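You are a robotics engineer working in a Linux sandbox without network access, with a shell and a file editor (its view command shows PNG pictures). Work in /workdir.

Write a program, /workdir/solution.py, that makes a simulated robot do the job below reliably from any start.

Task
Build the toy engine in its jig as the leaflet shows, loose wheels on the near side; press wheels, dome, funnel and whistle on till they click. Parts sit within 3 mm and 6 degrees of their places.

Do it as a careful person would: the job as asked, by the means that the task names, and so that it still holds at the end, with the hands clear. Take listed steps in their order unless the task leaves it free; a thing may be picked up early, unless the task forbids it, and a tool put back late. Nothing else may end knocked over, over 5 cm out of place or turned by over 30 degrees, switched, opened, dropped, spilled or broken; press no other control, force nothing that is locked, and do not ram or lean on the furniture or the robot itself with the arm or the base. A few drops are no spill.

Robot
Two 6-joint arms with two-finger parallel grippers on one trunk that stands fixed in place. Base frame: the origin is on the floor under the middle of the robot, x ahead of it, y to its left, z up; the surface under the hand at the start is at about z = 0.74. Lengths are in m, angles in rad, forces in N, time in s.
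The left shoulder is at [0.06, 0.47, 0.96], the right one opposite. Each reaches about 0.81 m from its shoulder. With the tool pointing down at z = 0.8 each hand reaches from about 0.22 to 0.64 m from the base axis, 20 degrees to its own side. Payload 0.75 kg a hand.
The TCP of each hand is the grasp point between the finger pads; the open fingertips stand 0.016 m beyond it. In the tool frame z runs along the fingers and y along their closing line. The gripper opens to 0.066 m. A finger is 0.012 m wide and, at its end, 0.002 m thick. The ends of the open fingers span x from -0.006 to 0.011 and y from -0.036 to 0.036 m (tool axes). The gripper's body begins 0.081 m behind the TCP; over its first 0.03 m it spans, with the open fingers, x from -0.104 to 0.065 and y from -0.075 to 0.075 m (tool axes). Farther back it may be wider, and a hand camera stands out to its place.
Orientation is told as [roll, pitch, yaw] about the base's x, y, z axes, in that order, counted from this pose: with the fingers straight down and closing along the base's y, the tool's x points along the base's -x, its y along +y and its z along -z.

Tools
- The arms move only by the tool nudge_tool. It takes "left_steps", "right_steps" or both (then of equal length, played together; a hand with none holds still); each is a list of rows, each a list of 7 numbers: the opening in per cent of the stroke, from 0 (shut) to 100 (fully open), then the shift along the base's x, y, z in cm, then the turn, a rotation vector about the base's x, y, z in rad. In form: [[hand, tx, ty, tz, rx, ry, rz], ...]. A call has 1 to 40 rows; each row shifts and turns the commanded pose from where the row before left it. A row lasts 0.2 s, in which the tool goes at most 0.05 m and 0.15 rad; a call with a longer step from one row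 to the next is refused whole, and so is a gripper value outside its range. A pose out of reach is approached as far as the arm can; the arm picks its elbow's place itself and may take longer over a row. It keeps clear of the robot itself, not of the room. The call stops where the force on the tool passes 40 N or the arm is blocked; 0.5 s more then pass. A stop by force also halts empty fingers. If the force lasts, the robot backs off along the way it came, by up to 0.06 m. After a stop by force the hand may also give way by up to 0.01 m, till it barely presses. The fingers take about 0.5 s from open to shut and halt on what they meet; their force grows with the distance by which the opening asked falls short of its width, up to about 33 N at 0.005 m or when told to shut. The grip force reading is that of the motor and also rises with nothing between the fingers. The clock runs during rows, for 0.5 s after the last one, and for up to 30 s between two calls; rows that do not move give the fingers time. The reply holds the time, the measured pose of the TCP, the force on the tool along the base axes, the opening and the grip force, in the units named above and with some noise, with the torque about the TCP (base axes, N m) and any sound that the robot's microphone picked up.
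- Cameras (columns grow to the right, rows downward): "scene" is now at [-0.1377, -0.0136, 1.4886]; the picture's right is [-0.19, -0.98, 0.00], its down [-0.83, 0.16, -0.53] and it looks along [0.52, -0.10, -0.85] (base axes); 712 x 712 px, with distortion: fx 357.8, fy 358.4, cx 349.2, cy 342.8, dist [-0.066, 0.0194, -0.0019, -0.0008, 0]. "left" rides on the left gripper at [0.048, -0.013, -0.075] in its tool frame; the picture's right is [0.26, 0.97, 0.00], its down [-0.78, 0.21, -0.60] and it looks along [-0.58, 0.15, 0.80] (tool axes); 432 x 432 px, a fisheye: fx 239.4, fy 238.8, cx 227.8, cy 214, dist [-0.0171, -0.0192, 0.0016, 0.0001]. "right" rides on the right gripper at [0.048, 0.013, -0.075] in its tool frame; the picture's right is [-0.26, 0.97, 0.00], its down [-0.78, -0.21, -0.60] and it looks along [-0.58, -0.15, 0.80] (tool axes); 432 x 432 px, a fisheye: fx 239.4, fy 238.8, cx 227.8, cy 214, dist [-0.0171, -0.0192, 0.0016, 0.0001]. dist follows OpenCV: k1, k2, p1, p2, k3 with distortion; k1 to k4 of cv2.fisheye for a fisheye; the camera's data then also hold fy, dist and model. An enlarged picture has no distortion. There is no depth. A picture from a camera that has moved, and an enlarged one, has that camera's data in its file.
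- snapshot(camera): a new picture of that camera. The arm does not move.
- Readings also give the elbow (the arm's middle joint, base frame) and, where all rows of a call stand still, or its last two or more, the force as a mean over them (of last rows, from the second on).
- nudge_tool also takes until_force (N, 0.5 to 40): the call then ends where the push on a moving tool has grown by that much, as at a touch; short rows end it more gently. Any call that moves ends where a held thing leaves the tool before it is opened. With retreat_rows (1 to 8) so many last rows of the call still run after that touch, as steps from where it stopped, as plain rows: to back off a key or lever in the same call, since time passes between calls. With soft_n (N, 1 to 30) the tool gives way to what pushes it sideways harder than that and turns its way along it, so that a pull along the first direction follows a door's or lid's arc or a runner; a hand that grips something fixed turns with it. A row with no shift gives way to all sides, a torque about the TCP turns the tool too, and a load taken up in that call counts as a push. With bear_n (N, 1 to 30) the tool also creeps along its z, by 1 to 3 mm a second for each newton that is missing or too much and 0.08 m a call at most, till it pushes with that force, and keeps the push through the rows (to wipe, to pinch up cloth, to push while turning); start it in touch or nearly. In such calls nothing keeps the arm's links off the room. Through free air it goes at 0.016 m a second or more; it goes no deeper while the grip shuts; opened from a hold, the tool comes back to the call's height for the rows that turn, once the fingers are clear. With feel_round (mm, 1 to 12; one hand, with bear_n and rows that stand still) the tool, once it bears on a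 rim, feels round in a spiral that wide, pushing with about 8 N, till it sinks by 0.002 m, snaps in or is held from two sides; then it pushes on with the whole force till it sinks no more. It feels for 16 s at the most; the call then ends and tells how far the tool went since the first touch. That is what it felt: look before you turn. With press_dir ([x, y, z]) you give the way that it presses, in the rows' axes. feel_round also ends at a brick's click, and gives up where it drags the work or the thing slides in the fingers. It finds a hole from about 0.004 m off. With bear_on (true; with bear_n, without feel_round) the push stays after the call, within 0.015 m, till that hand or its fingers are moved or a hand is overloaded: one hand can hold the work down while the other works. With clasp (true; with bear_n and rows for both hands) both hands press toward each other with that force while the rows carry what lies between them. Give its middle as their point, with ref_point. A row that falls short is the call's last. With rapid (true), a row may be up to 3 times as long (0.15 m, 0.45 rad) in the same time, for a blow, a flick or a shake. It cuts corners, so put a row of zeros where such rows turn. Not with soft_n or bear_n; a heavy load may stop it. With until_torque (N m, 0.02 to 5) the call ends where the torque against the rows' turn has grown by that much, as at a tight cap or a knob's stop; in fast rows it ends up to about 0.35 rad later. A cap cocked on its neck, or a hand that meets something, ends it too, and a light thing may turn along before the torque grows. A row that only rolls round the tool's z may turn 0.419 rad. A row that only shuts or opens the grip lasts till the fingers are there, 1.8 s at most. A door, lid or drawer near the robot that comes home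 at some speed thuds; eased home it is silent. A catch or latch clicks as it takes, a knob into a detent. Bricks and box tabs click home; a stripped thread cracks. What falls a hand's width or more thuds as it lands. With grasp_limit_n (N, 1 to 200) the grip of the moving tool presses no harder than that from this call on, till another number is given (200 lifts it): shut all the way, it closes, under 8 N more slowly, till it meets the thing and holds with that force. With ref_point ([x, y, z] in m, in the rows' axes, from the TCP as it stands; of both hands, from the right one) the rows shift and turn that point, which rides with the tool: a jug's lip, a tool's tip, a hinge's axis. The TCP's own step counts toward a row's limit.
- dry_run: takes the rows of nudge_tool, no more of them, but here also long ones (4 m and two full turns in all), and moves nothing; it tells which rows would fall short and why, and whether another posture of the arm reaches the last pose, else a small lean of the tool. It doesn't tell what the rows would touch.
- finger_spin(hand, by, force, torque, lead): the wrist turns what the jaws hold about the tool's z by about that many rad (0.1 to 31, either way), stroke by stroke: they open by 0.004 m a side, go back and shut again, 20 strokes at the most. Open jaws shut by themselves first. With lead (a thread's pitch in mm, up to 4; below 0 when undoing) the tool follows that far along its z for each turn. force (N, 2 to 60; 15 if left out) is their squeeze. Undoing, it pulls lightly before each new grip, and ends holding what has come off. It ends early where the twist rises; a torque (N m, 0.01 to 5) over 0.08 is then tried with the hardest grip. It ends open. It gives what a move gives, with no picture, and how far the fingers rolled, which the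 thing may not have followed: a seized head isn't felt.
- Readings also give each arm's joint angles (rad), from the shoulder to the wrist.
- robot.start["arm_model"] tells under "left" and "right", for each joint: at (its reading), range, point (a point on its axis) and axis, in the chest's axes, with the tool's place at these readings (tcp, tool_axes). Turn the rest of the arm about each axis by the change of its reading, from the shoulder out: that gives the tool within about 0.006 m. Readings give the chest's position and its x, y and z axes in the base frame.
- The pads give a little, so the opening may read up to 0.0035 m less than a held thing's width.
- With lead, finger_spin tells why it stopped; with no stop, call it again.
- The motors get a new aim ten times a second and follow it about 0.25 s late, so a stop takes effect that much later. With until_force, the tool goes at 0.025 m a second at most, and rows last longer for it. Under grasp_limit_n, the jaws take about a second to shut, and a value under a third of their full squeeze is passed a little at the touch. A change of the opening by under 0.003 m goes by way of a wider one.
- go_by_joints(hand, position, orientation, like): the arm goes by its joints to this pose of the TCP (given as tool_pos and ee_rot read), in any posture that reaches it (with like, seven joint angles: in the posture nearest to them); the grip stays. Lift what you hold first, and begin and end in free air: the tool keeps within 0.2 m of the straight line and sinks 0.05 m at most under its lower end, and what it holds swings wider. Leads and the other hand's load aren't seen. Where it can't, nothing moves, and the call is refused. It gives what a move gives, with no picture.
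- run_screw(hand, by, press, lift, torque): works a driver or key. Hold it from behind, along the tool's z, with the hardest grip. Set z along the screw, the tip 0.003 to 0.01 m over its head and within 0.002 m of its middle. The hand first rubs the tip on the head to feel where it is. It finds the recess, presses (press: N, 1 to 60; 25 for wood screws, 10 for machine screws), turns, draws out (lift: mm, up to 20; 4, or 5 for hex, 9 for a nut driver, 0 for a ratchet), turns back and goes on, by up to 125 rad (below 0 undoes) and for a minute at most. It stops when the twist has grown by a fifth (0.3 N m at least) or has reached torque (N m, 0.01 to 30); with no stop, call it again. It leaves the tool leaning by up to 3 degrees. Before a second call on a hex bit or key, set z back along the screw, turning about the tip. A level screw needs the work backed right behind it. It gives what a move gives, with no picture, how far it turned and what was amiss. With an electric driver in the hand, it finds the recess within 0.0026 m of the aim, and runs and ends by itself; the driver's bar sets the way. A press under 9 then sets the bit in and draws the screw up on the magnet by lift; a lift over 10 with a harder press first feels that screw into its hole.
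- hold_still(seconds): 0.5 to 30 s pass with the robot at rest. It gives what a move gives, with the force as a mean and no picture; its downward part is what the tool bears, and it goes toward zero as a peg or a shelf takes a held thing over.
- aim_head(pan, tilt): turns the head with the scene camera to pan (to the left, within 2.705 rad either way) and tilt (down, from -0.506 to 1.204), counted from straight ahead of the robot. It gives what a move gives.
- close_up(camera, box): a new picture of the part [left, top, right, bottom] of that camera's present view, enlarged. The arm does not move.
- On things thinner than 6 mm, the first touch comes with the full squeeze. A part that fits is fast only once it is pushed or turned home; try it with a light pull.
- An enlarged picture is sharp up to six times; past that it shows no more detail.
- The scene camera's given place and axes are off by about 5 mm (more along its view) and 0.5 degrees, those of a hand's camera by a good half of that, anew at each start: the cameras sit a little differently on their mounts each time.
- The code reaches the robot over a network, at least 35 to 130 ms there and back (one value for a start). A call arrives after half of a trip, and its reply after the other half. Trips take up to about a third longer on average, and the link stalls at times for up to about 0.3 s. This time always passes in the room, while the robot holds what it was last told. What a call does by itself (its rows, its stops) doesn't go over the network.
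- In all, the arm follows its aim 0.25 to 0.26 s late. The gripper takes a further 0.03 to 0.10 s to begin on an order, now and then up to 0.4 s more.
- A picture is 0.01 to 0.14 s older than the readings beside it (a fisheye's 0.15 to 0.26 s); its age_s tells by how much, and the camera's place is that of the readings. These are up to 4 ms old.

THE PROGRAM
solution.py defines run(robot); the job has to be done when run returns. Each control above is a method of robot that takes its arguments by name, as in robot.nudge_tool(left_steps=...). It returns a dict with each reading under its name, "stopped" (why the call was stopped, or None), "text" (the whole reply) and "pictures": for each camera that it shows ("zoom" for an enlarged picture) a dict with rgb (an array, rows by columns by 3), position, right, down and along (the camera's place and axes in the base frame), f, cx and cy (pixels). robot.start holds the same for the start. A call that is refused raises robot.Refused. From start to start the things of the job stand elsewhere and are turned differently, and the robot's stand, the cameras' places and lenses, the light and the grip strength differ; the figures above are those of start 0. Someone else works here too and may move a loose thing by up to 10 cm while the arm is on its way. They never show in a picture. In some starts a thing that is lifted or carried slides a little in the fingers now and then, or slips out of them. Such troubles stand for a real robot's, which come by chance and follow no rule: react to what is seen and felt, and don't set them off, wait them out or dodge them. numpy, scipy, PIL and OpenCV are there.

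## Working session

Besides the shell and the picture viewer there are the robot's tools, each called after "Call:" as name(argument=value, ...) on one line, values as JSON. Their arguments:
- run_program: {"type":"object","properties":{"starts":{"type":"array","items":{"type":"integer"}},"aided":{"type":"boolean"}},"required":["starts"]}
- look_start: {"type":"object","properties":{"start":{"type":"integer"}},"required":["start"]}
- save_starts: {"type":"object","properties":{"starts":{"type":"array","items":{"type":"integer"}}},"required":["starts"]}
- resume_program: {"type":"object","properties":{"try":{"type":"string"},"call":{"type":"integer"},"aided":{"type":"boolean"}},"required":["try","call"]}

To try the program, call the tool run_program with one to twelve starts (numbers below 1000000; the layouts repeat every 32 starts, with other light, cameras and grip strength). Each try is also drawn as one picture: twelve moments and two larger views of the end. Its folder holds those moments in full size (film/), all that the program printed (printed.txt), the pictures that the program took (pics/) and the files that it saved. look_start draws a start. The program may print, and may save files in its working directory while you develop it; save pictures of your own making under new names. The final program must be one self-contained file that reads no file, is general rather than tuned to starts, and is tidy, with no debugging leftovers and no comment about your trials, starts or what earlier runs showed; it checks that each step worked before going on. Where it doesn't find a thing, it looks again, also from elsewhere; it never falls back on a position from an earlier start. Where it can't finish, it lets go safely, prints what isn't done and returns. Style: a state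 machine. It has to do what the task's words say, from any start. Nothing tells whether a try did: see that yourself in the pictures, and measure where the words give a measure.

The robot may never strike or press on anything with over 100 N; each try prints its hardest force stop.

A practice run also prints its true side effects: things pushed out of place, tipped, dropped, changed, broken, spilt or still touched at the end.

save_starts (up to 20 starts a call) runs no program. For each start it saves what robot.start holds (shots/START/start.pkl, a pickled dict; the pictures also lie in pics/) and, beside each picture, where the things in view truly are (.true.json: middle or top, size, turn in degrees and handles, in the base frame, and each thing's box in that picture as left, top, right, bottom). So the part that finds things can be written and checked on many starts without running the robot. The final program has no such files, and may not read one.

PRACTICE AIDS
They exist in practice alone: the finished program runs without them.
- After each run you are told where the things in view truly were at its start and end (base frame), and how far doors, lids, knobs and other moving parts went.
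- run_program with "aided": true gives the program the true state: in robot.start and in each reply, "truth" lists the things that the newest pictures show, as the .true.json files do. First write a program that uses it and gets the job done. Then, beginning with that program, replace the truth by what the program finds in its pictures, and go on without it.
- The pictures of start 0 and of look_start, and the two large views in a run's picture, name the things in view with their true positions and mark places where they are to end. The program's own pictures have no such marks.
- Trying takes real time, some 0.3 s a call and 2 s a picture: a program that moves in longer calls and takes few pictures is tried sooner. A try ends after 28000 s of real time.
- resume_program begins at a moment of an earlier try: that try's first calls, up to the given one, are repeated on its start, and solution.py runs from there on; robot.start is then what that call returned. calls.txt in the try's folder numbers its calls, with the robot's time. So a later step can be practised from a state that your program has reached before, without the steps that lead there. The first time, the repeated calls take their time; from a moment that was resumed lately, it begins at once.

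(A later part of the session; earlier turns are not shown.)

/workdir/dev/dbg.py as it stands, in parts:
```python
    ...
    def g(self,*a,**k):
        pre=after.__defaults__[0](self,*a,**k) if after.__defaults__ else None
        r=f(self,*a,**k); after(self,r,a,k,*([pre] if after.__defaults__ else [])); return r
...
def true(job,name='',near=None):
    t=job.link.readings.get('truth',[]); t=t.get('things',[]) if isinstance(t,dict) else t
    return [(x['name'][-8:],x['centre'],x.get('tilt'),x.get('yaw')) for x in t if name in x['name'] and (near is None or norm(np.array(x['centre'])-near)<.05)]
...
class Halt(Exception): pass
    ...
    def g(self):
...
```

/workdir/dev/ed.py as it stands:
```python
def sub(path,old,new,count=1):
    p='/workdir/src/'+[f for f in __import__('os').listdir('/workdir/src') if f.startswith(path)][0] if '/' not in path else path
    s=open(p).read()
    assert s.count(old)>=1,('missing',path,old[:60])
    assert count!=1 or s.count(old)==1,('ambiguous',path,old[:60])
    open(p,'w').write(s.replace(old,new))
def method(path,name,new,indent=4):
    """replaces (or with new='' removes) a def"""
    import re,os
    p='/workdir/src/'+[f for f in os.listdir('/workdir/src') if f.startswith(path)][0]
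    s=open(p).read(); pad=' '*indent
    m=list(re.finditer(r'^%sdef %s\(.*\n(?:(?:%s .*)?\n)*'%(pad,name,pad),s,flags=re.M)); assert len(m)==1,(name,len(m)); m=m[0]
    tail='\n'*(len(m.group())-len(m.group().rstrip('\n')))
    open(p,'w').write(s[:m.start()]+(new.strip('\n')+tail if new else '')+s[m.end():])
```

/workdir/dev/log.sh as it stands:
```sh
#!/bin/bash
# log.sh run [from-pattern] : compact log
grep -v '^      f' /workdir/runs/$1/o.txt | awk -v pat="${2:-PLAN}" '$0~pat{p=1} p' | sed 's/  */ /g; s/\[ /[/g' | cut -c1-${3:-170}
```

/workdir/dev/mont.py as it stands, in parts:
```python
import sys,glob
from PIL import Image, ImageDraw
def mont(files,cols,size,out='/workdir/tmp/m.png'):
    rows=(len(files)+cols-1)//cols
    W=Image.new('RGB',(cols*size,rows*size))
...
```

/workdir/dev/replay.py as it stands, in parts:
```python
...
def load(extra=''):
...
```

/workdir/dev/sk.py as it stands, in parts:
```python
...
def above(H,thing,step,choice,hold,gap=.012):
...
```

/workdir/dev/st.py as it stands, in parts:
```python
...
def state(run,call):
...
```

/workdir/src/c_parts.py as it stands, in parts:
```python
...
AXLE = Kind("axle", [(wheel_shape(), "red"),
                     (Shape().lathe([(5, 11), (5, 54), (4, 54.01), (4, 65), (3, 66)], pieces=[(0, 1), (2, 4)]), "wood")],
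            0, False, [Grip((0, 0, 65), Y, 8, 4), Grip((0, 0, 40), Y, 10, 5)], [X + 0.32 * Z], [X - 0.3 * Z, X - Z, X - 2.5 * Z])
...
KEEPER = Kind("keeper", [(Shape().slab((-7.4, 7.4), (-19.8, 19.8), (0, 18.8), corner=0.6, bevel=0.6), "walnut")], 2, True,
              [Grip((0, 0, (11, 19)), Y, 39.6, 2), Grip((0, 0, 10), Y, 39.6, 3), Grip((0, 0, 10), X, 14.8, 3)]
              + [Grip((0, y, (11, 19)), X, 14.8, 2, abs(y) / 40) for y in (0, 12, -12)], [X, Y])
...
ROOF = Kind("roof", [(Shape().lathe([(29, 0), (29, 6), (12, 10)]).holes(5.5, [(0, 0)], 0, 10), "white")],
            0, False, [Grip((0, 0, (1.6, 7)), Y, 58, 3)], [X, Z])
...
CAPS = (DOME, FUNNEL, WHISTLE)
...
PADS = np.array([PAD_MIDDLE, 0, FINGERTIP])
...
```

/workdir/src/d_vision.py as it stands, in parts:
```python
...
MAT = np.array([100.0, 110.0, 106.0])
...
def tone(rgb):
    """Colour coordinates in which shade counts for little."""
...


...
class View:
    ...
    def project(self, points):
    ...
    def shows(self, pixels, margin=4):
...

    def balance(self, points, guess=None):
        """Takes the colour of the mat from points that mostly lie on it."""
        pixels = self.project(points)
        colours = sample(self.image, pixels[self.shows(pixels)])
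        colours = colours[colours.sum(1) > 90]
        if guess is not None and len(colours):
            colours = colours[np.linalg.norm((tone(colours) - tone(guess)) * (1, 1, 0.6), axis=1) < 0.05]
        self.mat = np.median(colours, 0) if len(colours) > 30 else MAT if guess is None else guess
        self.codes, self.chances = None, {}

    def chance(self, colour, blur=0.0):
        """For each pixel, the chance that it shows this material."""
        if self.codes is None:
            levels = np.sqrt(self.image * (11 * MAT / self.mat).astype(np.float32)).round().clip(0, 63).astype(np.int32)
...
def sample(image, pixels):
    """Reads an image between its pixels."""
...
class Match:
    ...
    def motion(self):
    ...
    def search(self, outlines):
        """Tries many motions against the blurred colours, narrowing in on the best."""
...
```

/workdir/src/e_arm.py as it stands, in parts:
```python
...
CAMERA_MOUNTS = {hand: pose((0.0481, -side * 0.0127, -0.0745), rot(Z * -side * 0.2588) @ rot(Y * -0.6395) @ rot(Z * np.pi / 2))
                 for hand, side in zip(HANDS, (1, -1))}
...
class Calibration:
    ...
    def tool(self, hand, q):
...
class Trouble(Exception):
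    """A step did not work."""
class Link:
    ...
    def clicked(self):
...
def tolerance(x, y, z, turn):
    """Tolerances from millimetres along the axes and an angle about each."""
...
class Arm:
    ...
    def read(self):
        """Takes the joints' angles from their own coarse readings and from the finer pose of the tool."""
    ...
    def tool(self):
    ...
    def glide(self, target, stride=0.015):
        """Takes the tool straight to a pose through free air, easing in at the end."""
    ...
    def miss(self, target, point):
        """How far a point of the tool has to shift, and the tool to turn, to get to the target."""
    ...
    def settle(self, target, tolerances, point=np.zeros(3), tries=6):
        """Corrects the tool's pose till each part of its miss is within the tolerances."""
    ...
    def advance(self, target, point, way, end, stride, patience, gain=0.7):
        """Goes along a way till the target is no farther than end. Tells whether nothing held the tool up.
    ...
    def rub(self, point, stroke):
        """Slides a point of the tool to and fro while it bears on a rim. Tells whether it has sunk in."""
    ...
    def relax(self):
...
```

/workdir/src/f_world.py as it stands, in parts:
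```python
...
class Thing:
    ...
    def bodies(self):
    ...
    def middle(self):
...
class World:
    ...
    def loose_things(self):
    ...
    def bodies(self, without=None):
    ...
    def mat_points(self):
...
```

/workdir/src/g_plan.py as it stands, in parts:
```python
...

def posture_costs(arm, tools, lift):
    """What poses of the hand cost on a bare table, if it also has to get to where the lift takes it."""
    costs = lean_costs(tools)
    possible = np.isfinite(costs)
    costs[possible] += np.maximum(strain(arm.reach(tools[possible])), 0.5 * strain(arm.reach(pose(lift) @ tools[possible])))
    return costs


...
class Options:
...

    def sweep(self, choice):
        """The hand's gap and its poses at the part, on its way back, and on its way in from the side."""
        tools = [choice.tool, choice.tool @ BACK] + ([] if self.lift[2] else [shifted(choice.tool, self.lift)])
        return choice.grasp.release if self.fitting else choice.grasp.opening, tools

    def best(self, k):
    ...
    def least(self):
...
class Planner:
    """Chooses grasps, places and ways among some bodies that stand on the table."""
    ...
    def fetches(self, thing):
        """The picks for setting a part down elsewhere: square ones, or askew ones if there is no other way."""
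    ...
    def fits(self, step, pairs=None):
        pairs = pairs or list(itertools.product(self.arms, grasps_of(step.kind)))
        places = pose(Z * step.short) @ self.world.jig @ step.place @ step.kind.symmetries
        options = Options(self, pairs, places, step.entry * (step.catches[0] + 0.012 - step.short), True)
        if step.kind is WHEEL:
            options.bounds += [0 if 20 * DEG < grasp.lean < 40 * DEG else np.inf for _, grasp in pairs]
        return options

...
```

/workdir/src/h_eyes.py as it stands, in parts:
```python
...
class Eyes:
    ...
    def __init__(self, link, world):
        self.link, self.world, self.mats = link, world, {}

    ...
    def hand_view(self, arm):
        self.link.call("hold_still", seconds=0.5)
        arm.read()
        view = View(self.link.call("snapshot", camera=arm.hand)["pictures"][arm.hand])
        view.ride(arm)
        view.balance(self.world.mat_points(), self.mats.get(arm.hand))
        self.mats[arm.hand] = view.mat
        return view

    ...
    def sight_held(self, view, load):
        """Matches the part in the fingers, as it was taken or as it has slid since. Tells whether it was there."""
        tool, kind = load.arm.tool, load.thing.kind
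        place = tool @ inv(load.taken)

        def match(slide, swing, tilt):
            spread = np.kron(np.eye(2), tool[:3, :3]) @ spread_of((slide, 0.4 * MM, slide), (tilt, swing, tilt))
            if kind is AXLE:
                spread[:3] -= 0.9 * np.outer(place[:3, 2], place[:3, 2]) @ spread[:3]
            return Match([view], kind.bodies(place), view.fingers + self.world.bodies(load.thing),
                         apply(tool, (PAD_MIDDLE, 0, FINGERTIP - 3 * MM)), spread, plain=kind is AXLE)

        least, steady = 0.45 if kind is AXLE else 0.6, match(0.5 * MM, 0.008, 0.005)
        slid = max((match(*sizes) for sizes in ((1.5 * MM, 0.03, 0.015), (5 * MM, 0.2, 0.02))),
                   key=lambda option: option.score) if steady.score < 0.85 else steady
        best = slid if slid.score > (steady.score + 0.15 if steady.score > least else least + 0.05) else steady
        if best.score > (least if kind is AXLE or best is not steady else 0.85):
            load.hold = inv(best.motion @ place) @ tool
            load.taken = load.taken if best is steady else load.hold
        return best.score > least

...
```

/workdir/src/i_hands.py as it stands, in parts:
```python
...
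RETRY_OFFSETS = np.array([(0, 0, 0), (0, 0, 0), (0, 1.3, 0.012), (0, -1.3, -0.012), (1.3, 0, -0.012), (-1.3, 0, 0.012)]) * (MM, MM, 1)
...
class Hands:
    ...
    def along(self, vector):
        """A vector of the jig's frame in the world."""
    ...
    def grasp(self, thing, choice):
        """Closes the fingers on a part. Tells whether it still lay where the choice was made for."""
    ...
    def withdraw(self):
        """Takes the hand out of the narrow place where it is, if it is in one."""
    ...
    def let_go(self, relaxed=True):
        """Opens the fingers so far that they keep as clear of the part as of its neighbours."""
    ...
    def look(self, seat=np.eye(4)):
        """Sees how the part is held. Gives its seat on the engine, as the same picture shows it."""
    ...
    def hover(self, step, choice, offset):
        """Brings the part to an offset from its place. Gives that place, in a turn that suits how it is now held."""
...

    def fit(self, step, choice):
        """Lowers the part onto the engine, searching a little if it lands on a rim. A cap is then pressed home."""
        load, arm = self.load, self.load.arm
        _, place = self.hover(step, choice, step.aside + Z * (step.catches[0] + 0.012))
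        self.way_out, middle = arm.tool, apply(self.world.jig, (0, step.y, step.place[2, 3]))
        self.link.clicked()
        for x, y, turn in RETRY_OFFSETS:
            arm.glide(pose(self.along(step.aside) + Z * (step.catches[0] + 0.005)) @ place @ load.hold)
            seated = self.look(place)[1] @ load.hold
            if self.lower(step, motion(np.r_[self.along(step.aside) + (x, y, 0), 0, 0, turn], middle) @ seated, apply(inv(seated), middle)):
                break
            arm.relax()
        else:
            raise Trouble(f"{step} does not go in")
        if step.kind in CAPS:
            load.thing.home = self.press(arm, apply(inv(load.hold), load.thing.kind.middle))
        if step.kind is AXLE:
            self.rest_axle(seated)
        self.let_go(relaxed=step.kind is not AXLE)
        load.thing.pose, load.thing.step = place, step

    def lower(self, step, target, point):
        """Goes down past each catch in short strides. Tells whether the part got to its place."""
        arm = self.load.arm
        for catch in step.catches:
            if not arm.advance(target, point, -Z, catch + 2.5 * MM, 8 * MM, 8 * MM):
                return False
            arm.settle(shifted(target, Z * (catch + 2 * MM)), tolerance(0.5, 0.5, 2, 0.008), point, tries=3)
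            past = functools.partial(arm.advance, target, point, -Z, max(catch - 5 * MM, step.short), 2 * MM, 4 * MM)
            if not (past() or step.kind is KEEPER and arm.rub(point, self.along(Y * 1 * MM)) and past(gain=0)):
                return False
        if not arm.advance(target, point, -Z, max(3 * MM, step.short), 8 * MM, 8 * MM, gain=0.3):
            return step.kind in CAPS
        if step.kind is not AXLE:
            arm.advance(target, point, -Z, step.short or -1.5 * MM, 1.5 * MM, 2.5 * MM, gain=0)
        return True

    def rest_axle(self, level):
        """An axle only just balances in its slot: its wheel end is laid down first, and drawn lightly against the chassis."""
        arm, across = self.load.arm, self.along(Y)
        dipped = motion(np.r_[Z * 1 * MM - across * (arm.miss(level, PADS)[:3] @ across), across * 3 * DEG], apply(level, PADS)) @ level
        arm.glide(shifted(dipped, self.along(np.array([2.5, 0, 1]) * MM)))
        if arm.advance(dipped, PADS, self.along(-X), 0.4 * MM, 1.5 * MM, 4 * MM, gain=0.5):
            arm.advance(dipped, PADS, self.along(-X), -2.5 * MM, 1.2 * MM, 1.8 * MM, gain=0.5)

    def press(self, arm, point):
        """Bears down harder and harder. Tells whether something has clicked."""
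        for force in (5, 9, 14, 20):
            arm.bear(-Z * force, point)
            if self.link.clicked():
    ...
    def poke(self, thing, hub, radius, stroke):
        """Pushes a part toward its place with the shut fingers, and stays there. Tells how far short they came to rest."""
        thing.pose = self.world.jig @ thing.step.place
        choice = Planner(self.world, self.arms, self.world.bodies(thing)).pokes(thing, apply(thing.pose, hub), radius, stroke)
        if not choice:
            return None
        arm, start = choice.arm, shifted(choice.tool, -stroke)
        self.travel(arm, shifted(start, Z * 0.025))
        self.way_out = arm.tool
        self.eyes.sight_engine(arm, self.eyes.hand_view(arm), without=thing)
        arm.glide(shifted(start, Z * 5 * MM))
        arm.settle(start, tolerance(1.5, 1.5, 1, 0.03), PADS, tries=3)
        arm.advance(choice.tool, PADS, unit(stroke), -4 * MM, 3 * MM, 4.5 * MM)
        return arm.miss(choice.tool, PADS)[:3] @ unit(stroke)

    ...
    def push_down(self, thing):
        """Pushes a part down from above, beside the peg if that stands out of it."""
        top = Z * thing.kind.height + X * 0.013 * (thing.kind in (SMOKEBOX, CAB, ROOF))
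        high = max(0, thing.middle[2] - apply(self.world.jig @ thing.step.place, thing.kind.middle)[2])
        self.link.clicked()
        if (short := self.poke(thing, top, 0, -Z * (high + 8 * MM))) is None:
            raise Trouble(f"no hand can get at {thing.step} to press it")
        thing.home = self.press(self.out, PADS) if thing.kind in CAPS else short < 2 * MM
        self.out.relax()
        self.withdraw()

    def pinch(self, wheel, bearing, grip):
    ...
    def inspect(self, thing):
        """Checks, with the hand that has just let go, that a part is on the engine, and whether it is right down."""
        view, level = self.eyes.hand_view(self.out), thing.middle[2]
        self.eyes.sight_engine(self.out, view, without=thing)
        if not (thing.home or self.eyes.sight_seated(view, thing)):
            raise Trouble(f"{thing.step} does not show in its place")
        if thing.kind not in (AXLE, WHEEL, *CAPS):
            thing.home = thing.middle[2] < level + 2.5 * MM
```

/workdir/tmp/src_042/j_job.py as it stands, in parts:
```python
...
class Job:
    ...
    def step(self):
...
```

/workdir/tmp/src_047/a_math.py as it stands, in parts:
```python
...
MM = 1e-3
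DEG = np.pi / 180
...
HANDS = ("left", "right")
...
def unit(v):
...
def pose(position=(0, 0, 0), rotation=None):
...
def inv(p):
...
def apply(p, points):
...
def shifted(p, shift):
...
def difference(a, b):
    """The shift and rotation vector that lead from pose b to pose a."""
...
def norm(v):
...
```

```bash
cd /workdir && dev/log.sh 049_start11 'PLAN s1249' | grep -v '^[0-9 ]*engine' | head -48 | cut -c1-130; dev/log.sh 049_start11 'PLAN s1369' | sed -n 8,22p | cut -c1-130
```

```text
1489 PLAN s1249 [the roof at +78 mm] roof at [528. -156.] right lean 45>45 w 58.0 cost 1.1+2.0 FIT 0s
1489 PICK call 1249 real 1678
1506 locate roof v160 0.75/66 True [-0.8 2.4 -0.3 0. 0. 0. ]
1509 locate roof v161 0.70/73 True [0.2 0.3 0.2 0. 0. 0. ]
1510 settle n 0 [1.3 -0.6 -0.4 -2.9 -2.9 5.7]
1511 settle n 1 [-0.8 0.5 -0.1 0.3 -3. 11.7]
1512 gap 0.0 -> 56.9
1514 FIT call 1263 real 1700
1522 held v162 0.65 0.84 0.87 n 67 True SLID [-4.9 -1.1 5. -9.3 94.9 22.4] gap 56.9
1528 held v163 0.67 0.67 0.65 n 71 True [0. 0. 0. 0. 0. 0.] gap 56.9
1531 held v164 0.67 0.66 0.69 n 71 True [0. 0. 0. 0. 0. 0.] gap 56.9
1532 adv True n 1 end 22.5 miss [-0.2 0.8 -21.4 -2.5 5.7 5.7] lag [0.4 -0. 0.1]
1533 settle n 1 [0.2 0.4 0.6 -5.3 2.3 5.8]
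1535 adv False n 3 end 15.0 miss [-0.1 -1. -20.5 -10.8 5.5 2.8] lag [0.5 0.6 5.2]
1538 held v165 0.67 0.69 0.53 n 77 True [0. 0. 0. 0. 0. 0.] gap 56.9
1541 settle n 3 [-0.2 0.1 0.6 2.6 -0.8 7.3]
1543 adv False n 3 end 15.0 miss [-1.3 -0.3 -20.3 -5.5 6.8 -1.7] lag [1.3 0.2 3.3]
1547 held v166 0.69 0.66 0.69 n 76 True [0. 0. 0. 0. 0. 0.] gap 56.9
1550 settle n 3 [-0.7 -0.4 0.6 -8.5 10.1 4. ]
1552 adv False n 3 end 15.0 miss [0.2 -0.8 -20.6 -10.3 9.3 -1.1] lag [0.1 0.5 3.4]
1555 held v167 0.68 0.67 0.64 n 74 True [0. 0. 0. 0. 0. 0.] gap 56.9
1556 adv True n 1 end 22.5 miss [-0.2 0.2 -20.9 -0.2 -2.6 -1.1] lag [0.4 -0.3 -3.1]
1556 settle n 0 [-0.2 0.2 1.1 -0.2 -2.6 -1.1]
1559 adv False n 4 end 15.0 miss [-0.4 -0.4 -20.5 -3.3 -0.7 -0.7] lag [0.7 0.1 4.5]
1562 held v168 0.71 0.68 0.67 n 73 True [0. 0. 0. 0. 0. 0.] gap 56.9
1563 adv True n 1 end 22.5 miss [1.6 0.4 -22.2 -1.6 3. -8.8] lag [-1.4 -0.4 -1.9]
1565 settle n 2 [-0.3 -0.2 1.5 -3.8 -0. 5.2]
1567 adv False n 3 end 15.0 miss [-0. 0.1 -20.5 -5.3 0.5 -0.4] lag [0.1 -0.1 3.5]
1570 held v169 0.67 0.66 0.67 n 75 True [0. 0. 0. 0. 0. 0.] gap 56.9
1573 settle n 3 [-1.6 1.5 1.7 2.3 -2.5 3.8]
1576 adv False n 3 end 15.0 miss [-0.2 -1. -20.3 -6.6 4.1 -0.6] lag [0.4 0.8 3.8]
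1577 TROUBLE the roof at +78 mm does not go in
1577 RECOVER call 1331 real 1821
1589 held v170 0.37 0.62 0.64 n 76 False [0. 0. 0. 0. 0. 0.] gap 56.9
1603 adv False n 16 end -12.0 miss [0. 0.2 8.3 4.1 0.7 4.1] lag [0.4 -0.4 4.1]
1606 gap 62.0 -> 62.1
1608 locate roof v171 0.04/69 False [0. 0. 0. 0. 0. 0.]
1608 TROUBLE the roof does not lie as it was set down
1608 RECOVER call 1359 real 1858
1608 SURVEY call 1359 real 1858
1614 review: unsecured []
1614 survey missing [] fallen []
1614 PLAN s1369 [the roof at +78 mm] roof at [328. -356.] right lean 45>45 w 58.0 cost 1.0+2.1 FIT 0s
1614 PICK call 1369 real 1873
1625 locate roof v180 1.00/70 True [-2.1 3.3 3.7 0. 0. 0. ]
1627 locate roof v181 1.00/86 True [0.1 0. 0.3 0. 0. 0. ]
1628 settle n 0 [-0.7 0.5 0.8 3.3 -1. 3.4]
1629 settle n 1 [0.3 -0. 0. 0.9 -5.2 -2.1]
1632 FIT call 1381 real 1893
1643 engine v182 0.84/243 [0.6 0. 0.6]
1643 held v182 0.68 1.00 1.00 n 84 True SLID [1.9 0.3 3.8 -0.4 66.5 1.1] gap 54.2
1645 engine v183 0.87/193 [0.9 -0.1 0.1]
1645 held v183 1.00 n 85 True [-0. 0. 0. -0.4 1.6 0.6] gap 54.2
1647 adv True n 1 end 22.5 miss [-0.4 0.1 -22. 0.5 -0.1 3.5] lag [0.5 0.1 -2.3]
1647 settle n 0 [-0.4 0.1 -0. 0.5 -0.1 3.5]
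1651 adv True n 5 end 15.0 miss [0.6 -0.3 -14. 0.2 3.1 -5.5] lag [-0.3 0.5 -1.2]
1653 adv True n 3 end 3.0 miss [0.5 -0.1 -2.6 1.9 2.3 -3.2] lag [-0. 0.5 0.7]
1655 adv False n 2 end -1.5 miss [-0. -0.6 -2.1 -2.6 3.7 -3.1] lag [0.5 0.9 3.3]
1658 gap 66.0 -> 66.0
1659 INSPECT call 1403 real 1946
1659 TRUE the roof at +78 mm [(array([-6., -1., 0.]), 180, -141.0)]
1660 engine v184 0.76/328 [0.6 0.3 0.6]
1660 locate roof v184 1.00/82 True [-0.3 0.8 2.5 0. 0. 0. ]
```

```bash
cd /workdir && for r in 2 4 13 9; do echo == $r; dev/log.sh 049_start$r 'the roof at' | awk '/the dome at/{exit} /PLAN|adv|TROUBLE|held/' | head -14 | cut -c1-130; done
```

```text
== 2
1616 PLAN s1251 [the roof at +78 mm] roof at [558. -365.] right lean 45>45 w 58.0 cost 1.1+1.9 FIT 0s
1653 held v200 0.48 0.75 0.75 n 65 True SLID [-7.2 -1. 7.1 -2.3 98.1 12. ] gap 54.3
1659 held v201 0.79 0.79 0.78 n 64 True [0. 0. 0. 0. 0. 0.] gap 54.3
1661 held v202 0.66 0.60 0.59 n 69 True [0. 0. 0. 0. 0. 0.] gap 54.3
1663 adv True n 1 end 22.5 miss [-0. 1.2 -21. 5.8 -1.7 1.9] lag [0.4 -1.6 -3.2]
1667 adv False n 4 end 15.0 miss [-0.3 -0.9 -20.7 -13. 5.7 1.6] lag [0.5 0.6 3.3]
1670 held v203 0.71 0.71 0.28 n 66 True [0. 0. 0. 0. 0. 0.] gap 54.3
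1676 adv False n 5 end 15.0 miss [-0.1 -0.9 -20.4 -8.1 0.5 -2. ] lag [0.4 0.7 4.2]
1680 held v204 0.64 0.57 0.57 n 69 True [0. 0. 0. 0. 0. 0.] gap 54.3
1686 adv False n 5 end 15.0 miss [-0.8 -0.9 -20.5 -11.1 9.5 3.1] lag [0.8 0.8 4.2]
1690 held v205 0.67 0.67 0.57 n 68 True [0. 0. 0. 0. 0. 0.] gap 54.3
1695 adv False n 5 end 15.0 miss [0.3 -0.3 -20.5 -4.2 -0.8 -3.5] lag [-0.2 0.3 2.8]
1698 held v206 0.67 0.68 0.67 n 66 True [0. 0. 0. 0. 0. 0.] gap 54.3
1705 adv False n 5 end 15.0 miss [-0.8 -1. -20.3 -11.5 4.7 -5. ] lag [0.8 0.9 2.7]
== 4
1400 PLAN s1127 [the roof at +78 mm] roof at [496. -501.] right lean 0>0 w 58.0 cost 0.0+0.5 FIT 0s
1428 held v155 0.82 0.81 0.81 n 92 True [0. 0. 0. 0. 0. 0.] gap 55.0
1431 held v156 0.85 n 91 True [1. 0.1 0.5 5.2 -11.1 -1.3] gap 55.0
1434 adv True n 3 end 22.5 miss [0.2 0.4 -21.7 -5.8 7.9 -0.3] lag [0.1 -0.5 -0.1]
1435 adv True n 2 end 15.0 miss [0.3 0.4 -15.3 -6.1 2.7 3.5] lag [0.2 -0.7 -2.3]
1437 adv True n 2 end 3.0 miss [0.4 0.5 -3. -6. 2.7 5.3] lag [0.1 -0.6 1. ]
1441 adv False n 5 end -1.5 miss [-0.2 -0.4 1.1 -9.4 3.5 9.2] lag [0.8 0.3 2.9]
== 13
1557 PLAN s1244 [the roof at +78 mm] roof at [586. -101.] right lean 24>24 w 58.0 cost 0.3+0.9 FIT 0s
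1584 held v167 0.84 0.84 0.75 n 79 True [0. 0. 0. 0. 0. 0.] gap 56.7
1586 held v168 0.83 0.74 0.74 n 81 True [0. 0. 0. 0. 0. 0.] gap 56.7
1589 adv True n 2 end 22.5 miss [-0.1 0.1 -21.4 6.4 -1.5 -2.2] lag [0.8 -0.5 -0. ]
1592 adv True n 5 end 15.0 miss [0.3 -0.3 -14.8 2.3 -4. -3.8] lag [0.4 -0.1 1.6]
1594 adv True n 2 end 3.0 miss [-0.3 -0.2 -2.2 6.4 -2.2 -6.1] lag [1.1 0.1 0.9]
1598 adv False n 5 end -1.5 miss [-0.3 -0.9 1. -1.6 -3.3 -5.6] lag [1.2 0.6 3.7]
== 9
1674 PLAN s1292 [the roof at +78 mm] roof at [352. -325.] right lean 12>12 w 58.0 cost 0.1+0.7 FIT 0s
1703 held v172 0.84 0.84 0.84 n 87 True [0. 0. 0. 0. 0. 0.] gap 56.0
1706 held v173 0.85 0.84 0.84 n 87 True [0. 0. 0. 0. 0. 0.] gap 56.0
1707 adv True n 1 end 22.5 miss [0.3 0.5 -22.2 -1.3 3.1 2.6] lag [0. -0.2 -1.9]
1712 adv True n 3 end 15.0 miss [0.1 0. -14.7 0.5 6.1 -2.8] lag [0. -0.7 -2.9]
1715 adv False n 2 end 3.0 miss [-2.2 -0.5 -10.1 -12.6 8.4 0.5] lag [2.5 -0.4 8.2]
1718 held v174 0.81 0.84 0.85 n 85 True [0. 0. 0. 0. 0. 0.] gap 54.0
1718 TROUBLE something holds the right hand up
1731 held v175 0.93 n 85 True [-0.9 0.3 -1.3 5.7 -65.4 0.3] gap 54.0
1736 adv False n 4 end -1.5 miss [-0.6 -1.4 -1.1 1.7 -1.1 -4.6] lag [-0.1 1.4 3.9]
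1748 PLAN s1351 [the roof at +78 mm] roof at [288. -232.] right lean 12>12 w 58.0 cost 0.1+0.7 FIT 0s
1779 held v187 0.84 0.84 0.84 n 85 True [0. 0. 0. 0. 0. 0.] gap 54.3
1781 held v188 0.83 0.83 0.83 n 86 True [0. 0. 0. 0. 0. 0.] gap 54.3
1783 adv True n 1 end 22.5 miss [0.6 -1. -21.5 0.7 1. 1.6] lag [-0.1 0.2 -0.1]
```

```bash
cd /workdir && grep -h 'TRUE the roof' runs/04[29]_start*/o.txt; grep -h 'locate roof' runs/049_start*/o.txt | sed 's/  */ /g' | cut -c1-60; python3 - <<'E'
import json,glob
for st in range(16):
    d={}
    for f in glob.glob(f'/workdir/shots/{st}/pics/*.true.json'):
        for t in json.load(open(f))['things']: d[t['name'],tuple(t['centre'])]=t
    print(st,[(t['name'],t['tilt']) for t in d.values() if t['tilt']!=0], sorted({t['name'].split()[-1] for t in d.values()}) if st==0 else '')
E
python3 dev/mont.py 3 430 runs/049_start11 v161.jpg v162.jpg v164.jpg v181.jpg v183.jpg v184.jpg
```

```text
1243 TRUE the roof at +78 mm [(array([8., 2., 0.]), 0, 148.0)]
1659 TRUE the roof at +78 mm [(array([-6., -1.,  0.]), 180, -141.0)]
1602 TRUE the roof at +78 mm [(array([-4.,  3.,  0.]), 0, 176.0)]
1788 TRUE the roof at +78 mm [(array([-1., -2.,  0.]), 180, 74.0)]
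1445 TRUE the roof at +78 mm [(array([-8.,  3.,  0.]), 0, 122.0)]
1796 TRUE the roof at +78 mm [(array([1., 9., 0.]), 0, 162.0)]
1506 locate roof v160 0.75/66 True [-0.8 2.4 -0.3 0. 0. 0. ]
1509 locate roof v161 0.70/73 True [0.2 0.3 0.2 0. 0. 0. ]
1608 locate roof v171 0.04/69 False [0. 0. 0. 0. 0. 0.]
1625 locate roof v180 1.00/70 True [-2.1 3.3 3.7 0. 0. 0. ]
1627 locate roof v181 1.00/86 True [0.1 0. 0.3 0. 0. 0. ]
1660 locate roof v184 1.00/82 True [-0.3 0.8 2.5 0. 0. 0. ]
1568 locate roof v165 0.93/67 True [ 2.2 -1.9 -1.6 0. 0. 0. 
1571 locate roof v166 0.93/78 True [ 0.2 0.2 -0. 0. 0. 0. ]
1604 locate roof v169 0.94/59 True [ 0.6 0.4 -0.3 0. 0. 0. ]
1633 locate roof v198 0.83/67 True [ 0.3 -2.1 -1.5 0. 0. 0. 
1636 locate roof v199 0.76/74 True [ 0.1 -0.1 -0. 0. 0. 0. ]
1738 locate roof v209 0.01/72 False [0. 0. 0. 0. 0. 0.]
1755 locate roof v218 1.00/71 True [-3.2 -0.5 3.1 0. 0. 0. ]
1757 locate roof v219 1.00/87 True [-0.3 -0.1 -0.4 0. 0. 0. 
1790 locate roof v222 0.89/83 True [0.8 0. 3. 0. 0. 0. ]
1411 locate roof v153 1.00/73 True [-3. 1.1 -0.8 0. 0. 0. ]
1414 locate roof v154 1.00/91 True [ 0.5 0.1 -0.4 0. 0. 0. ]
1446 locate roof v157 1.00/87 True [ 0.2 0.1 -0.1 0. 0. 0. ]
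1685 locate roof v170 1.00/70 True [-1. 0.7 0.4 0. 0. 0. ]
1688 locate roof v171 1.00/88 True [ 0.1 0.2 -0.5 0. 0. 0. ]
1741 locate roof v176 1.00/86 True [-0.4 1.9 0.4 0. 0. 0. ]
1759 locate roof v185 1.00/70 True [0.1 0. 0.6 0. 0. 0. ]
1762 locate roof v186 1.00/88 True [-0.3 -0.1 -0.4 0. 0. 0. 
1797 locate roof v189 1.00/85 True [-0. -0.5 0.5 0. 0. 0. ]
0 [] ['axle', 'beam', 'boiler', 'cab', 'footplate', 'keeper', 'roof', 'smokebox', 'wheel']
1 [] 
2 [] 
3 [] 
4 [] 
5 [] 
6 [] 
7 [] 
8 [] 
9 [] 
10 [] 
11 [] 
12 [] 
13 [] 
14 [] 
15 [] 
```

View /workdir/tmp/m.png

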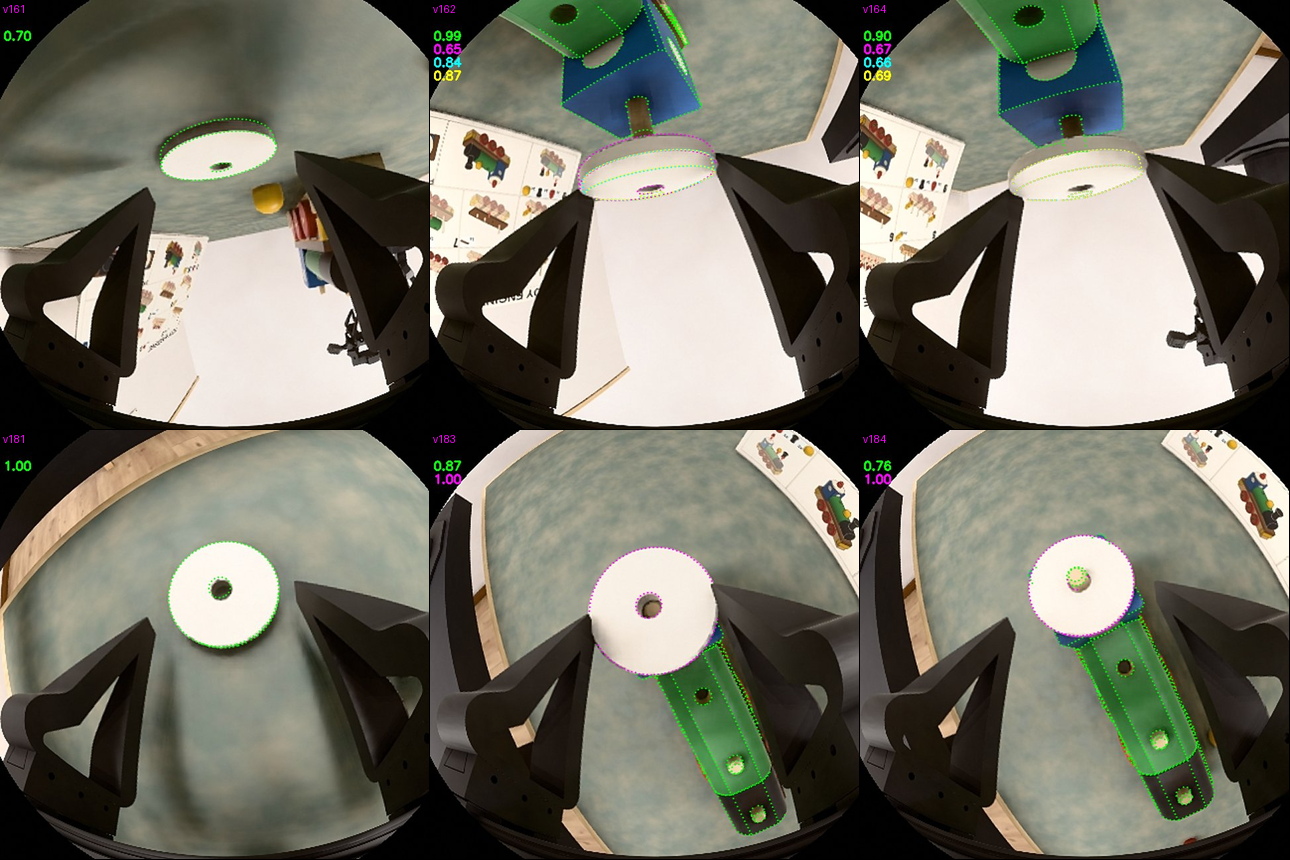

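```bash
cd /workdir && cat > dev/stat.py <<'E'
import sys,glob,re,collections
rows=collections.defaultdict(list)
for r in sys.argv[1:]:
  for f in sorted(glob.glob(f'/workdir/runs/{r}*/o.txt')):
    kind=None; infit=False
    for l in open(f):
        if ' PLAN ' in l: kind=l.split('] ')[1].split(' at ')[0]; infit=False
        if re.search(r'\d FIT call',l): infit=True; rows[kind].append([])
        if re.search(r'INSPECT|RECOVER',l): infit=False
        m=re.search(r'adv False n \d+ end ([-\d.]+) miss \[(.*?)\]',l)
        if infit and m and float(m[1])>2: rows[kind][-1].append('%g@%g'%(float(m[1]),-float(m[2].split()[2])))
for k,v in rows.items(): print(k,len(v),[' '.join(x) for x in v if x])
E
python3 dev/stat.py 049; cat > tmp/t.py <<'E'
exec(open('/workdir/dev/st.py').read())
j=state('049_start11',1500); w=j.world; t=[t for t in w.loose_things()]; print([(x.kind.name,x.middle,x.upright) for x in t],w.next_step,w.jig[:3,3])
pl=Planner(w,j.arms,w.bodies(t[0])); f=pl.fits(w.next_step); p=pl.fetches(t[0])
print(f.bounds,[f.best(k).cost for k in range(len(f.pairs))],p.least(),[round(np.degrees(g.lean)) for a,g in f.pairs])
for c in (75,233,400,1093,1249):
    pass
E
python3 tmp/t.py
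```

```text
axle 19 ['6@10.6 6@9.3 6@9.5 6@10.4']
wheel 19 []
keeper 15 ['14@18.2', '14@19.6 14@20.6 14@18.9', '14@17.5', '14@19.2', '14@17.3', '14@20 14@19.5', '14@17.1 14@17.3 14@17.2', '14@18.6', '14@19.2', '14@17.7 14@17.8']
buffer beam 12 ['10@15.1 10@14.6 10@11.1 10@14.1 10@13.6', '15@21 15@20.9', '10@14.6 10@14.3']
footplate 6 ['3@4 3@4.6 34.6@34.7 66.7@83.4']
boiler 6 ['24.6@25.7']
smokebox 5 ['39@43.2', '49.2@52.1']
cab 5 ['39@44']
roof 8 ['15@20.5 15@20.3 15@20.6 15@20.5 15@20.5 15@20.3', '15@20.7 15@20.4 15@20.5 15@20.5 15@20.3 15@20.4', '3@10.1']
dome 5 []
funnel 5 []
whistle 4 []
[('whistle', array([ 0.42, -0.21,  0.75]), np.True_)] the whistle at +78 mm [0.44 0.05 0.74]
[ inf  inf  inf  inf  inf  inf  inf  inf 1.99 1.49 1.05 0.68 0.46 0.28 0.07 0.   0.1  0.33 0.48 0.67 1.02 1.44 1.94  inf  inf  inf  inf  inf  inf  inf  inf  inf  inf
  inf  inf  inf  inf  inf  inf  inf 1.97 1.46 1.   2.7   inf  inf  inf  inf  inf  inf  inf 3.15 1.28 1.48 1.97  inf  inf  inf  inf  inf  inf  inf  inf  inf] [inf, inf, inf, inf, inf, inf, inf, inf, inf, inf, inf, inf, inf, inf, inf, inf, inf, inf, inf, inf, inf, inf, inf, inf, inf, inf, inf, inf, inf, inf, inf, inf, inf, inf, inf, inf, inf, inf, inf, inf, inf, inf, inf, inf, inf, inf, inf, inf, inf, inf, inf, inf, inf, inf, inf, inf, inf, inf, inf, inf, inf, inf, inf, inf] 0.005021811754870149 [-160, -145, -135, -126, -117, -102, -90, -78, -63, -54, -45, -36, -30, -24, -12, 0, 12, 24, 30, 36, 45, 54, 63, 78, 90, 102, 117, 126, 135, 145, 160, 180, -160, -145, -135, -126, -117, -102, -90, -78, -63, -54, -45, -36, -30, -24, -12, 0, 12, 24, 30, 36, 45, 54, 63, 78, 90, 102, 117, 126, 135, 145, 160, 180]
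```

```bash
cd /workdir && cp runs/049_start9/v173.jpg tmp/a.jpg; cp runs/049_start13/v168.jpg tmp/b.jpg;  python3 dev/mont.py 2 648 tmp a.jpg b.jpg; cat > tmp/t.py <<'E'
exec(open('/workdir/dev/st.py').read())
for run in ('049_start9','049_start2','049_start11','049_start13'):
  out=[]
  for f in sorted(glob.glob(f'/workdir/runs/{run}/s*.pkl')):
    j=state(run,int(f[-8:-4])); p=j.plan
    if p and p.step:
        a=[round(np.degrees(np.arccos(-unit(apply(c.tool,PADS)-(c.tool@CAMERA_MOUNTS[c.arm.hand])[:3,3])[2]))) for c in (p.pick,p.put)]
        s=f'{p.thing.kind.name[:3]} {a[0]}>{a[1]}'
        if s not in out[-1:]: out.append(s)
  print(run,'; '.join(out))
E
python3 tmp/t.py
```

```text
049_start9 axl 20>72; axl 28>66; axl 37>54; whe 12>83; whe 12>79; whe 12>80; kee 72>72; kee 16>16; kee 39>39; buf 39>39; foo 27>27; boi 27>27; smo 8>8; cab 16>16; roo 16>16; dom 8>8; fun 27>27; whi 39>39
049_start2 axl 20>72; whe 12>83; whe 12>80; whe 12>83; axl 20>72; whe 12>80; kee 39>39; kee 16>16; kee 8>8; buf 39>39; buf 8>8; foo 8>8; boi 27>27; smo 39>39; cab 27>27; roo 72>72; roo 20>20; dom 8>8; fun 39>39; whi 72>72
049_start11 axl 20>72; whe 12>83; whe 12>80; whe 12>83; kee 39>39; kee 16>16; kee 39>39; buf 39>39; buf 8>8; foo 39>39; boi 46>46; boi 8>8; smo 39>39; cab 27>27; roo 72>72; roo 20>20; dom 12>12; fun 39>39
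049_start13 axl 20>72; axl 20>70; whe 12>80; whe 12>83; whe 12>80; kee 8>8; kee 72>72; buf 39>39; foo 27>27; boi 27>27; smo 27>27; cab 8>8; roo 51>51; dom 8>8; fun 27>27; whi 51>51
```

View /workdir/tmp/m.png

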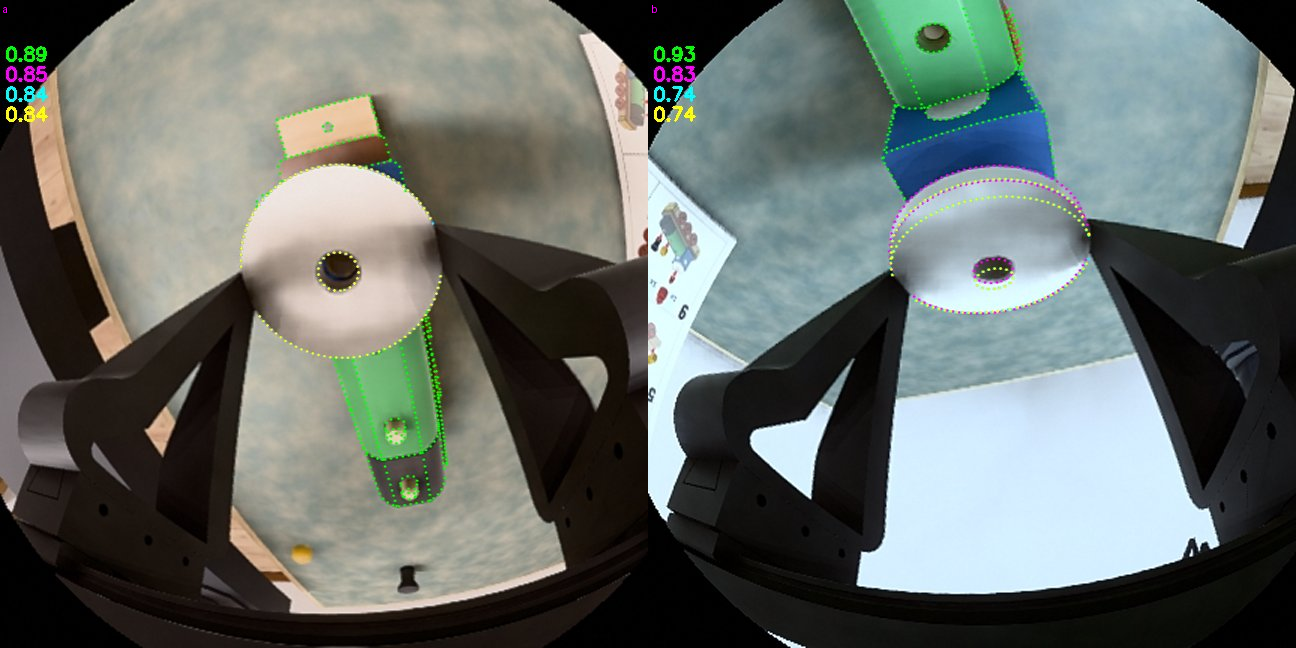

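```bash
cd /workdir && cp -r src tmp/src_049 && cat > tmp/e.py <<'E'
import sys; sys.path.insert(0,'/workdir/dev')
from ed import *
method('d','balance','''
    def balance(self, points, guess=None):
        """Takes the colour of the mat from points that mostly lie on it: the commonest one there, or what is like a guess."""
        pixels = self.project(points)
        colours = sample(self.image, pixels[self.shows(pixels)])
        colours = colours[colours.sum(1) > 90]
        if len(colours) > 30:
            tones, every = tone(colours) * (1, 1, 0.35), len(colours) // 300 + 1
            guess = colours[(cdist(tones[::every], tones) < 0.012).sum(1).argmax() * every] if guess is None else guess
            colours = colours[np.linalg.norm(tones - tone(guess) * (1, 1, 0.35), axis=1) < 0.025]
        self.mat = np.median(colours, 0) if len(colours) > 30 else MAT if guess is None else guess
        self.codes, self.chances = None, {}
''')
sub('h','self.link, self.world, self.mats = link, world, {}','self.link, self.world, self.mats = link, world, {hand: [] for hand in HANDS}')
sub('h','''        view.balance(self.world.mat_points(), self.mats.get(arm.hand))
        self.mats[arm.hand] = view.mat
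''','''        if len(self.mats[arm.hand]) < 7:
            view.balance(self.world.mat_points())
            self.mats[arm.hand].append(view.mat)
        view.balance(self.world.mat_points(), np.median(self.mats[arm.hand], 0))
''')
sub('h','(least if kind is AXLE or best is not steady else 0.85)','(least if kind is AXLE or best is not steady else 0.8)')
sub('g','''            options.bounds += [0 if 20 * DEG < grasp.lean < 40 * DEG else np.inf for _, grasp in pairs]
''','''            options.charge([0 if 20 * DEG < grasp.lean < 40 * DEG else np.inf for _, grasp in pairs])
        elif step.kind is not AXLE:
            options.charge(slant_costs(places @ np.array([[grasp.tool] for _, grasp in pairs])))
''')
sub('g','''options.charge([0 if 20 * DEG < grasp.lean < 40 * DEG else np.inf for _, grasp in pairs])''','''options.charge([[0 if 20 * DEG < grasp.lean < 40 * DEG else np.inf] for _, grasp in pairs])''')
sub('g','''    def sweep(self, choice):''','''    def charge(self, costs):
        self.costs += costs
        self.bounds = self.costs.min(1)

    def sweep(self, choice):''')
sub('g','''def posture_costs(''','''def slant_costs(tools):
    """A cost for a camera that sees what the fingers hold from the side rather than from above."""
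    slant = np.arccos(-tools[..., 2, :3] @ unit(PADS - CAMERA_MOUNTS["left"][:3, 3] * (1, 0, 1)))
    return (np.maximum(0, slant - 40 * DEG) / (18 * DEG)) ** 2


def posture_costs(''')
method('i','fit','''
    def fit(self, step, choice):
        """Lowers the part onto the engine, searching a little if it lands on a rim. A cap is then pressed home."""
        load, arm = self.load, self.load.arm
        _, place = self.hover(step, choice, step.aside + Z * (step.catches[0] + 0.012))
        self.way_out, middle = arm.tool, apply(self.world.jig, (0, step.y, step.place[2, 3]))
        self.link.clicked()
        for x, y, turn in RETRY_OFFSETS:
            seated = self.aim(place, self.along(step.aside) + Z * (step.catches[0] + 0.005))
            target, point = motion(np.r_[self.along(step.aside) + (x, y, 0), 0, 0, turn], middle) @ seated, apply(inv(seated), middle)
            if self.lower(step, target, point):
                break
            arm.relax()
            arm.advance(shifted(arm.tool, Z * (step.catches[0] + arm.miss(target, point)[2])), point, Z, 0, 5 * MM, 8 * MM, gain=0.3)
        else:
            raise Trouble(f"{step} does not go in")
        if step.kind in CAPS:
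            load.thing.home = self.press(arm, apply(inv(load.hold), load.thing.kind.middle))
        if step.kind is AXLE:
            self.rest_axle(seated)
        self.let_go(relaxed=step.kind is not AXLE)
        load.thing.pose, load.thing.step = place, step

    def aim(self, place, offset):
        """Holds the part at an offset from its place and looks. Gives the hand's pose that would seat it."""
        load = self.load
        for _ in range(3):
            load.arm.glide(pose(offset) @ place @ load.hold)
            hold = load.hold
            seat = self.look(place)[1]
            if (np.abs(difference(load.hold, hold)) < tolerance(3, 3, 3, 0.04)).all():
                return seat @ load.hold
        raise Trouble(f"the {load.thing.kind.name} keeps sliding in the fingers")
''')
method('i','lower','''
    def lower(self, step, target, point):
        """Goes down past each catch in short strides, easing off where the part binds. Tells whether it got past them all."""
        arm = self.load.arm

        def descend(height, stride, patience, gain=0.7, enough=0.0):
            return arm.advance(target, point, -Z, height, stride, patience, gain) or -arm.miss(target, point)[2] < enough

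        def slide(height, gain):
            for stride in (4 * MM if step.kind is ROOF else 8 * MM, 3 * MM, 3 * MM):
                if descend(height, stride, 8 * MM, gain, enough=height + 2 * MM):
                    return True
                arm.relax()
            return False

        for catch in step.catches:
            if not slide(catch + 2.5 * MM, 0.7):
                return False
            arm.settle(shifted(target, Z * (catch + 2 * MM)), tolerance(0.5, 0.5, 2, 0.008), point, tries=3)
            past = functools.partial(descend, max(catch - 5 * MM, step.short), 2 * MM, 4 * MM, enough=catch - 3.5 * MM)
            if not (past() or step.kind is KEEPER and arm.rub(point, self.along(Y * 1 * MM)) and past(gain=0)):
                return False
        if step.kind is AXLE:
            return slide(3 * MM, 0.3)
        if slide(max(3 * MM, step.short), 0.3):
            descend(step.short or -1.5 * MM, 1.5 * MM, 2.5 * MM, gain=0)
        return True
''')
sub('i','''            thing.home = thing.middle[2] < level + 2.5 * MM
''','''            thing.home = thing.middle[2] < level + 2.5 * MM
        if thing.home:
            thing.pose = self.world.jig @ thing.step.place
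''')
sub('i','''        thing.home = self.press(self.out, PADS) if thing.kind in CAPS else short < 2 * MM
        self.out.relax()
        self.withdraw()
''','''        thing.home = self.press(self.out, PADS) if thing.kind in CAPS else abs(short) < 2.5 * MM
        self.out.relax()
        self.withdraw()
        if short < -3.5 * MM and not thing.home:
            self.world.things.remove(thing)
            raise Trouble(f"the fingers do not feel {thing.step}")
''')
sub('i','arm.advance(choice.tool, PADS, unit(stroke), -4 * MM, 3 * MM, 4.5 * MM)','arm.advance(choice.tool, PADS, unit(stroke), -5 * MM, 3 * MM, 4.5 * MM)')
E
python3 tmp/e.py; grep -n 'def survey' -A48 src/h_eyes.py | head -5; nproc; free -g | head -2
```

```text
61:    def survey(self, fallen):
62-        """Checks each loose part with the head camera, and looks for those that are not where they were."""
63-        world, whole, jig = self.world, self.head_view(), self.world.jig[:3, 3]
64-        if fallen:
65-            self.review(whole)
2
               total        used        free      shared  buff/cache   available
Mem:               3           0           3           0           0           3
```

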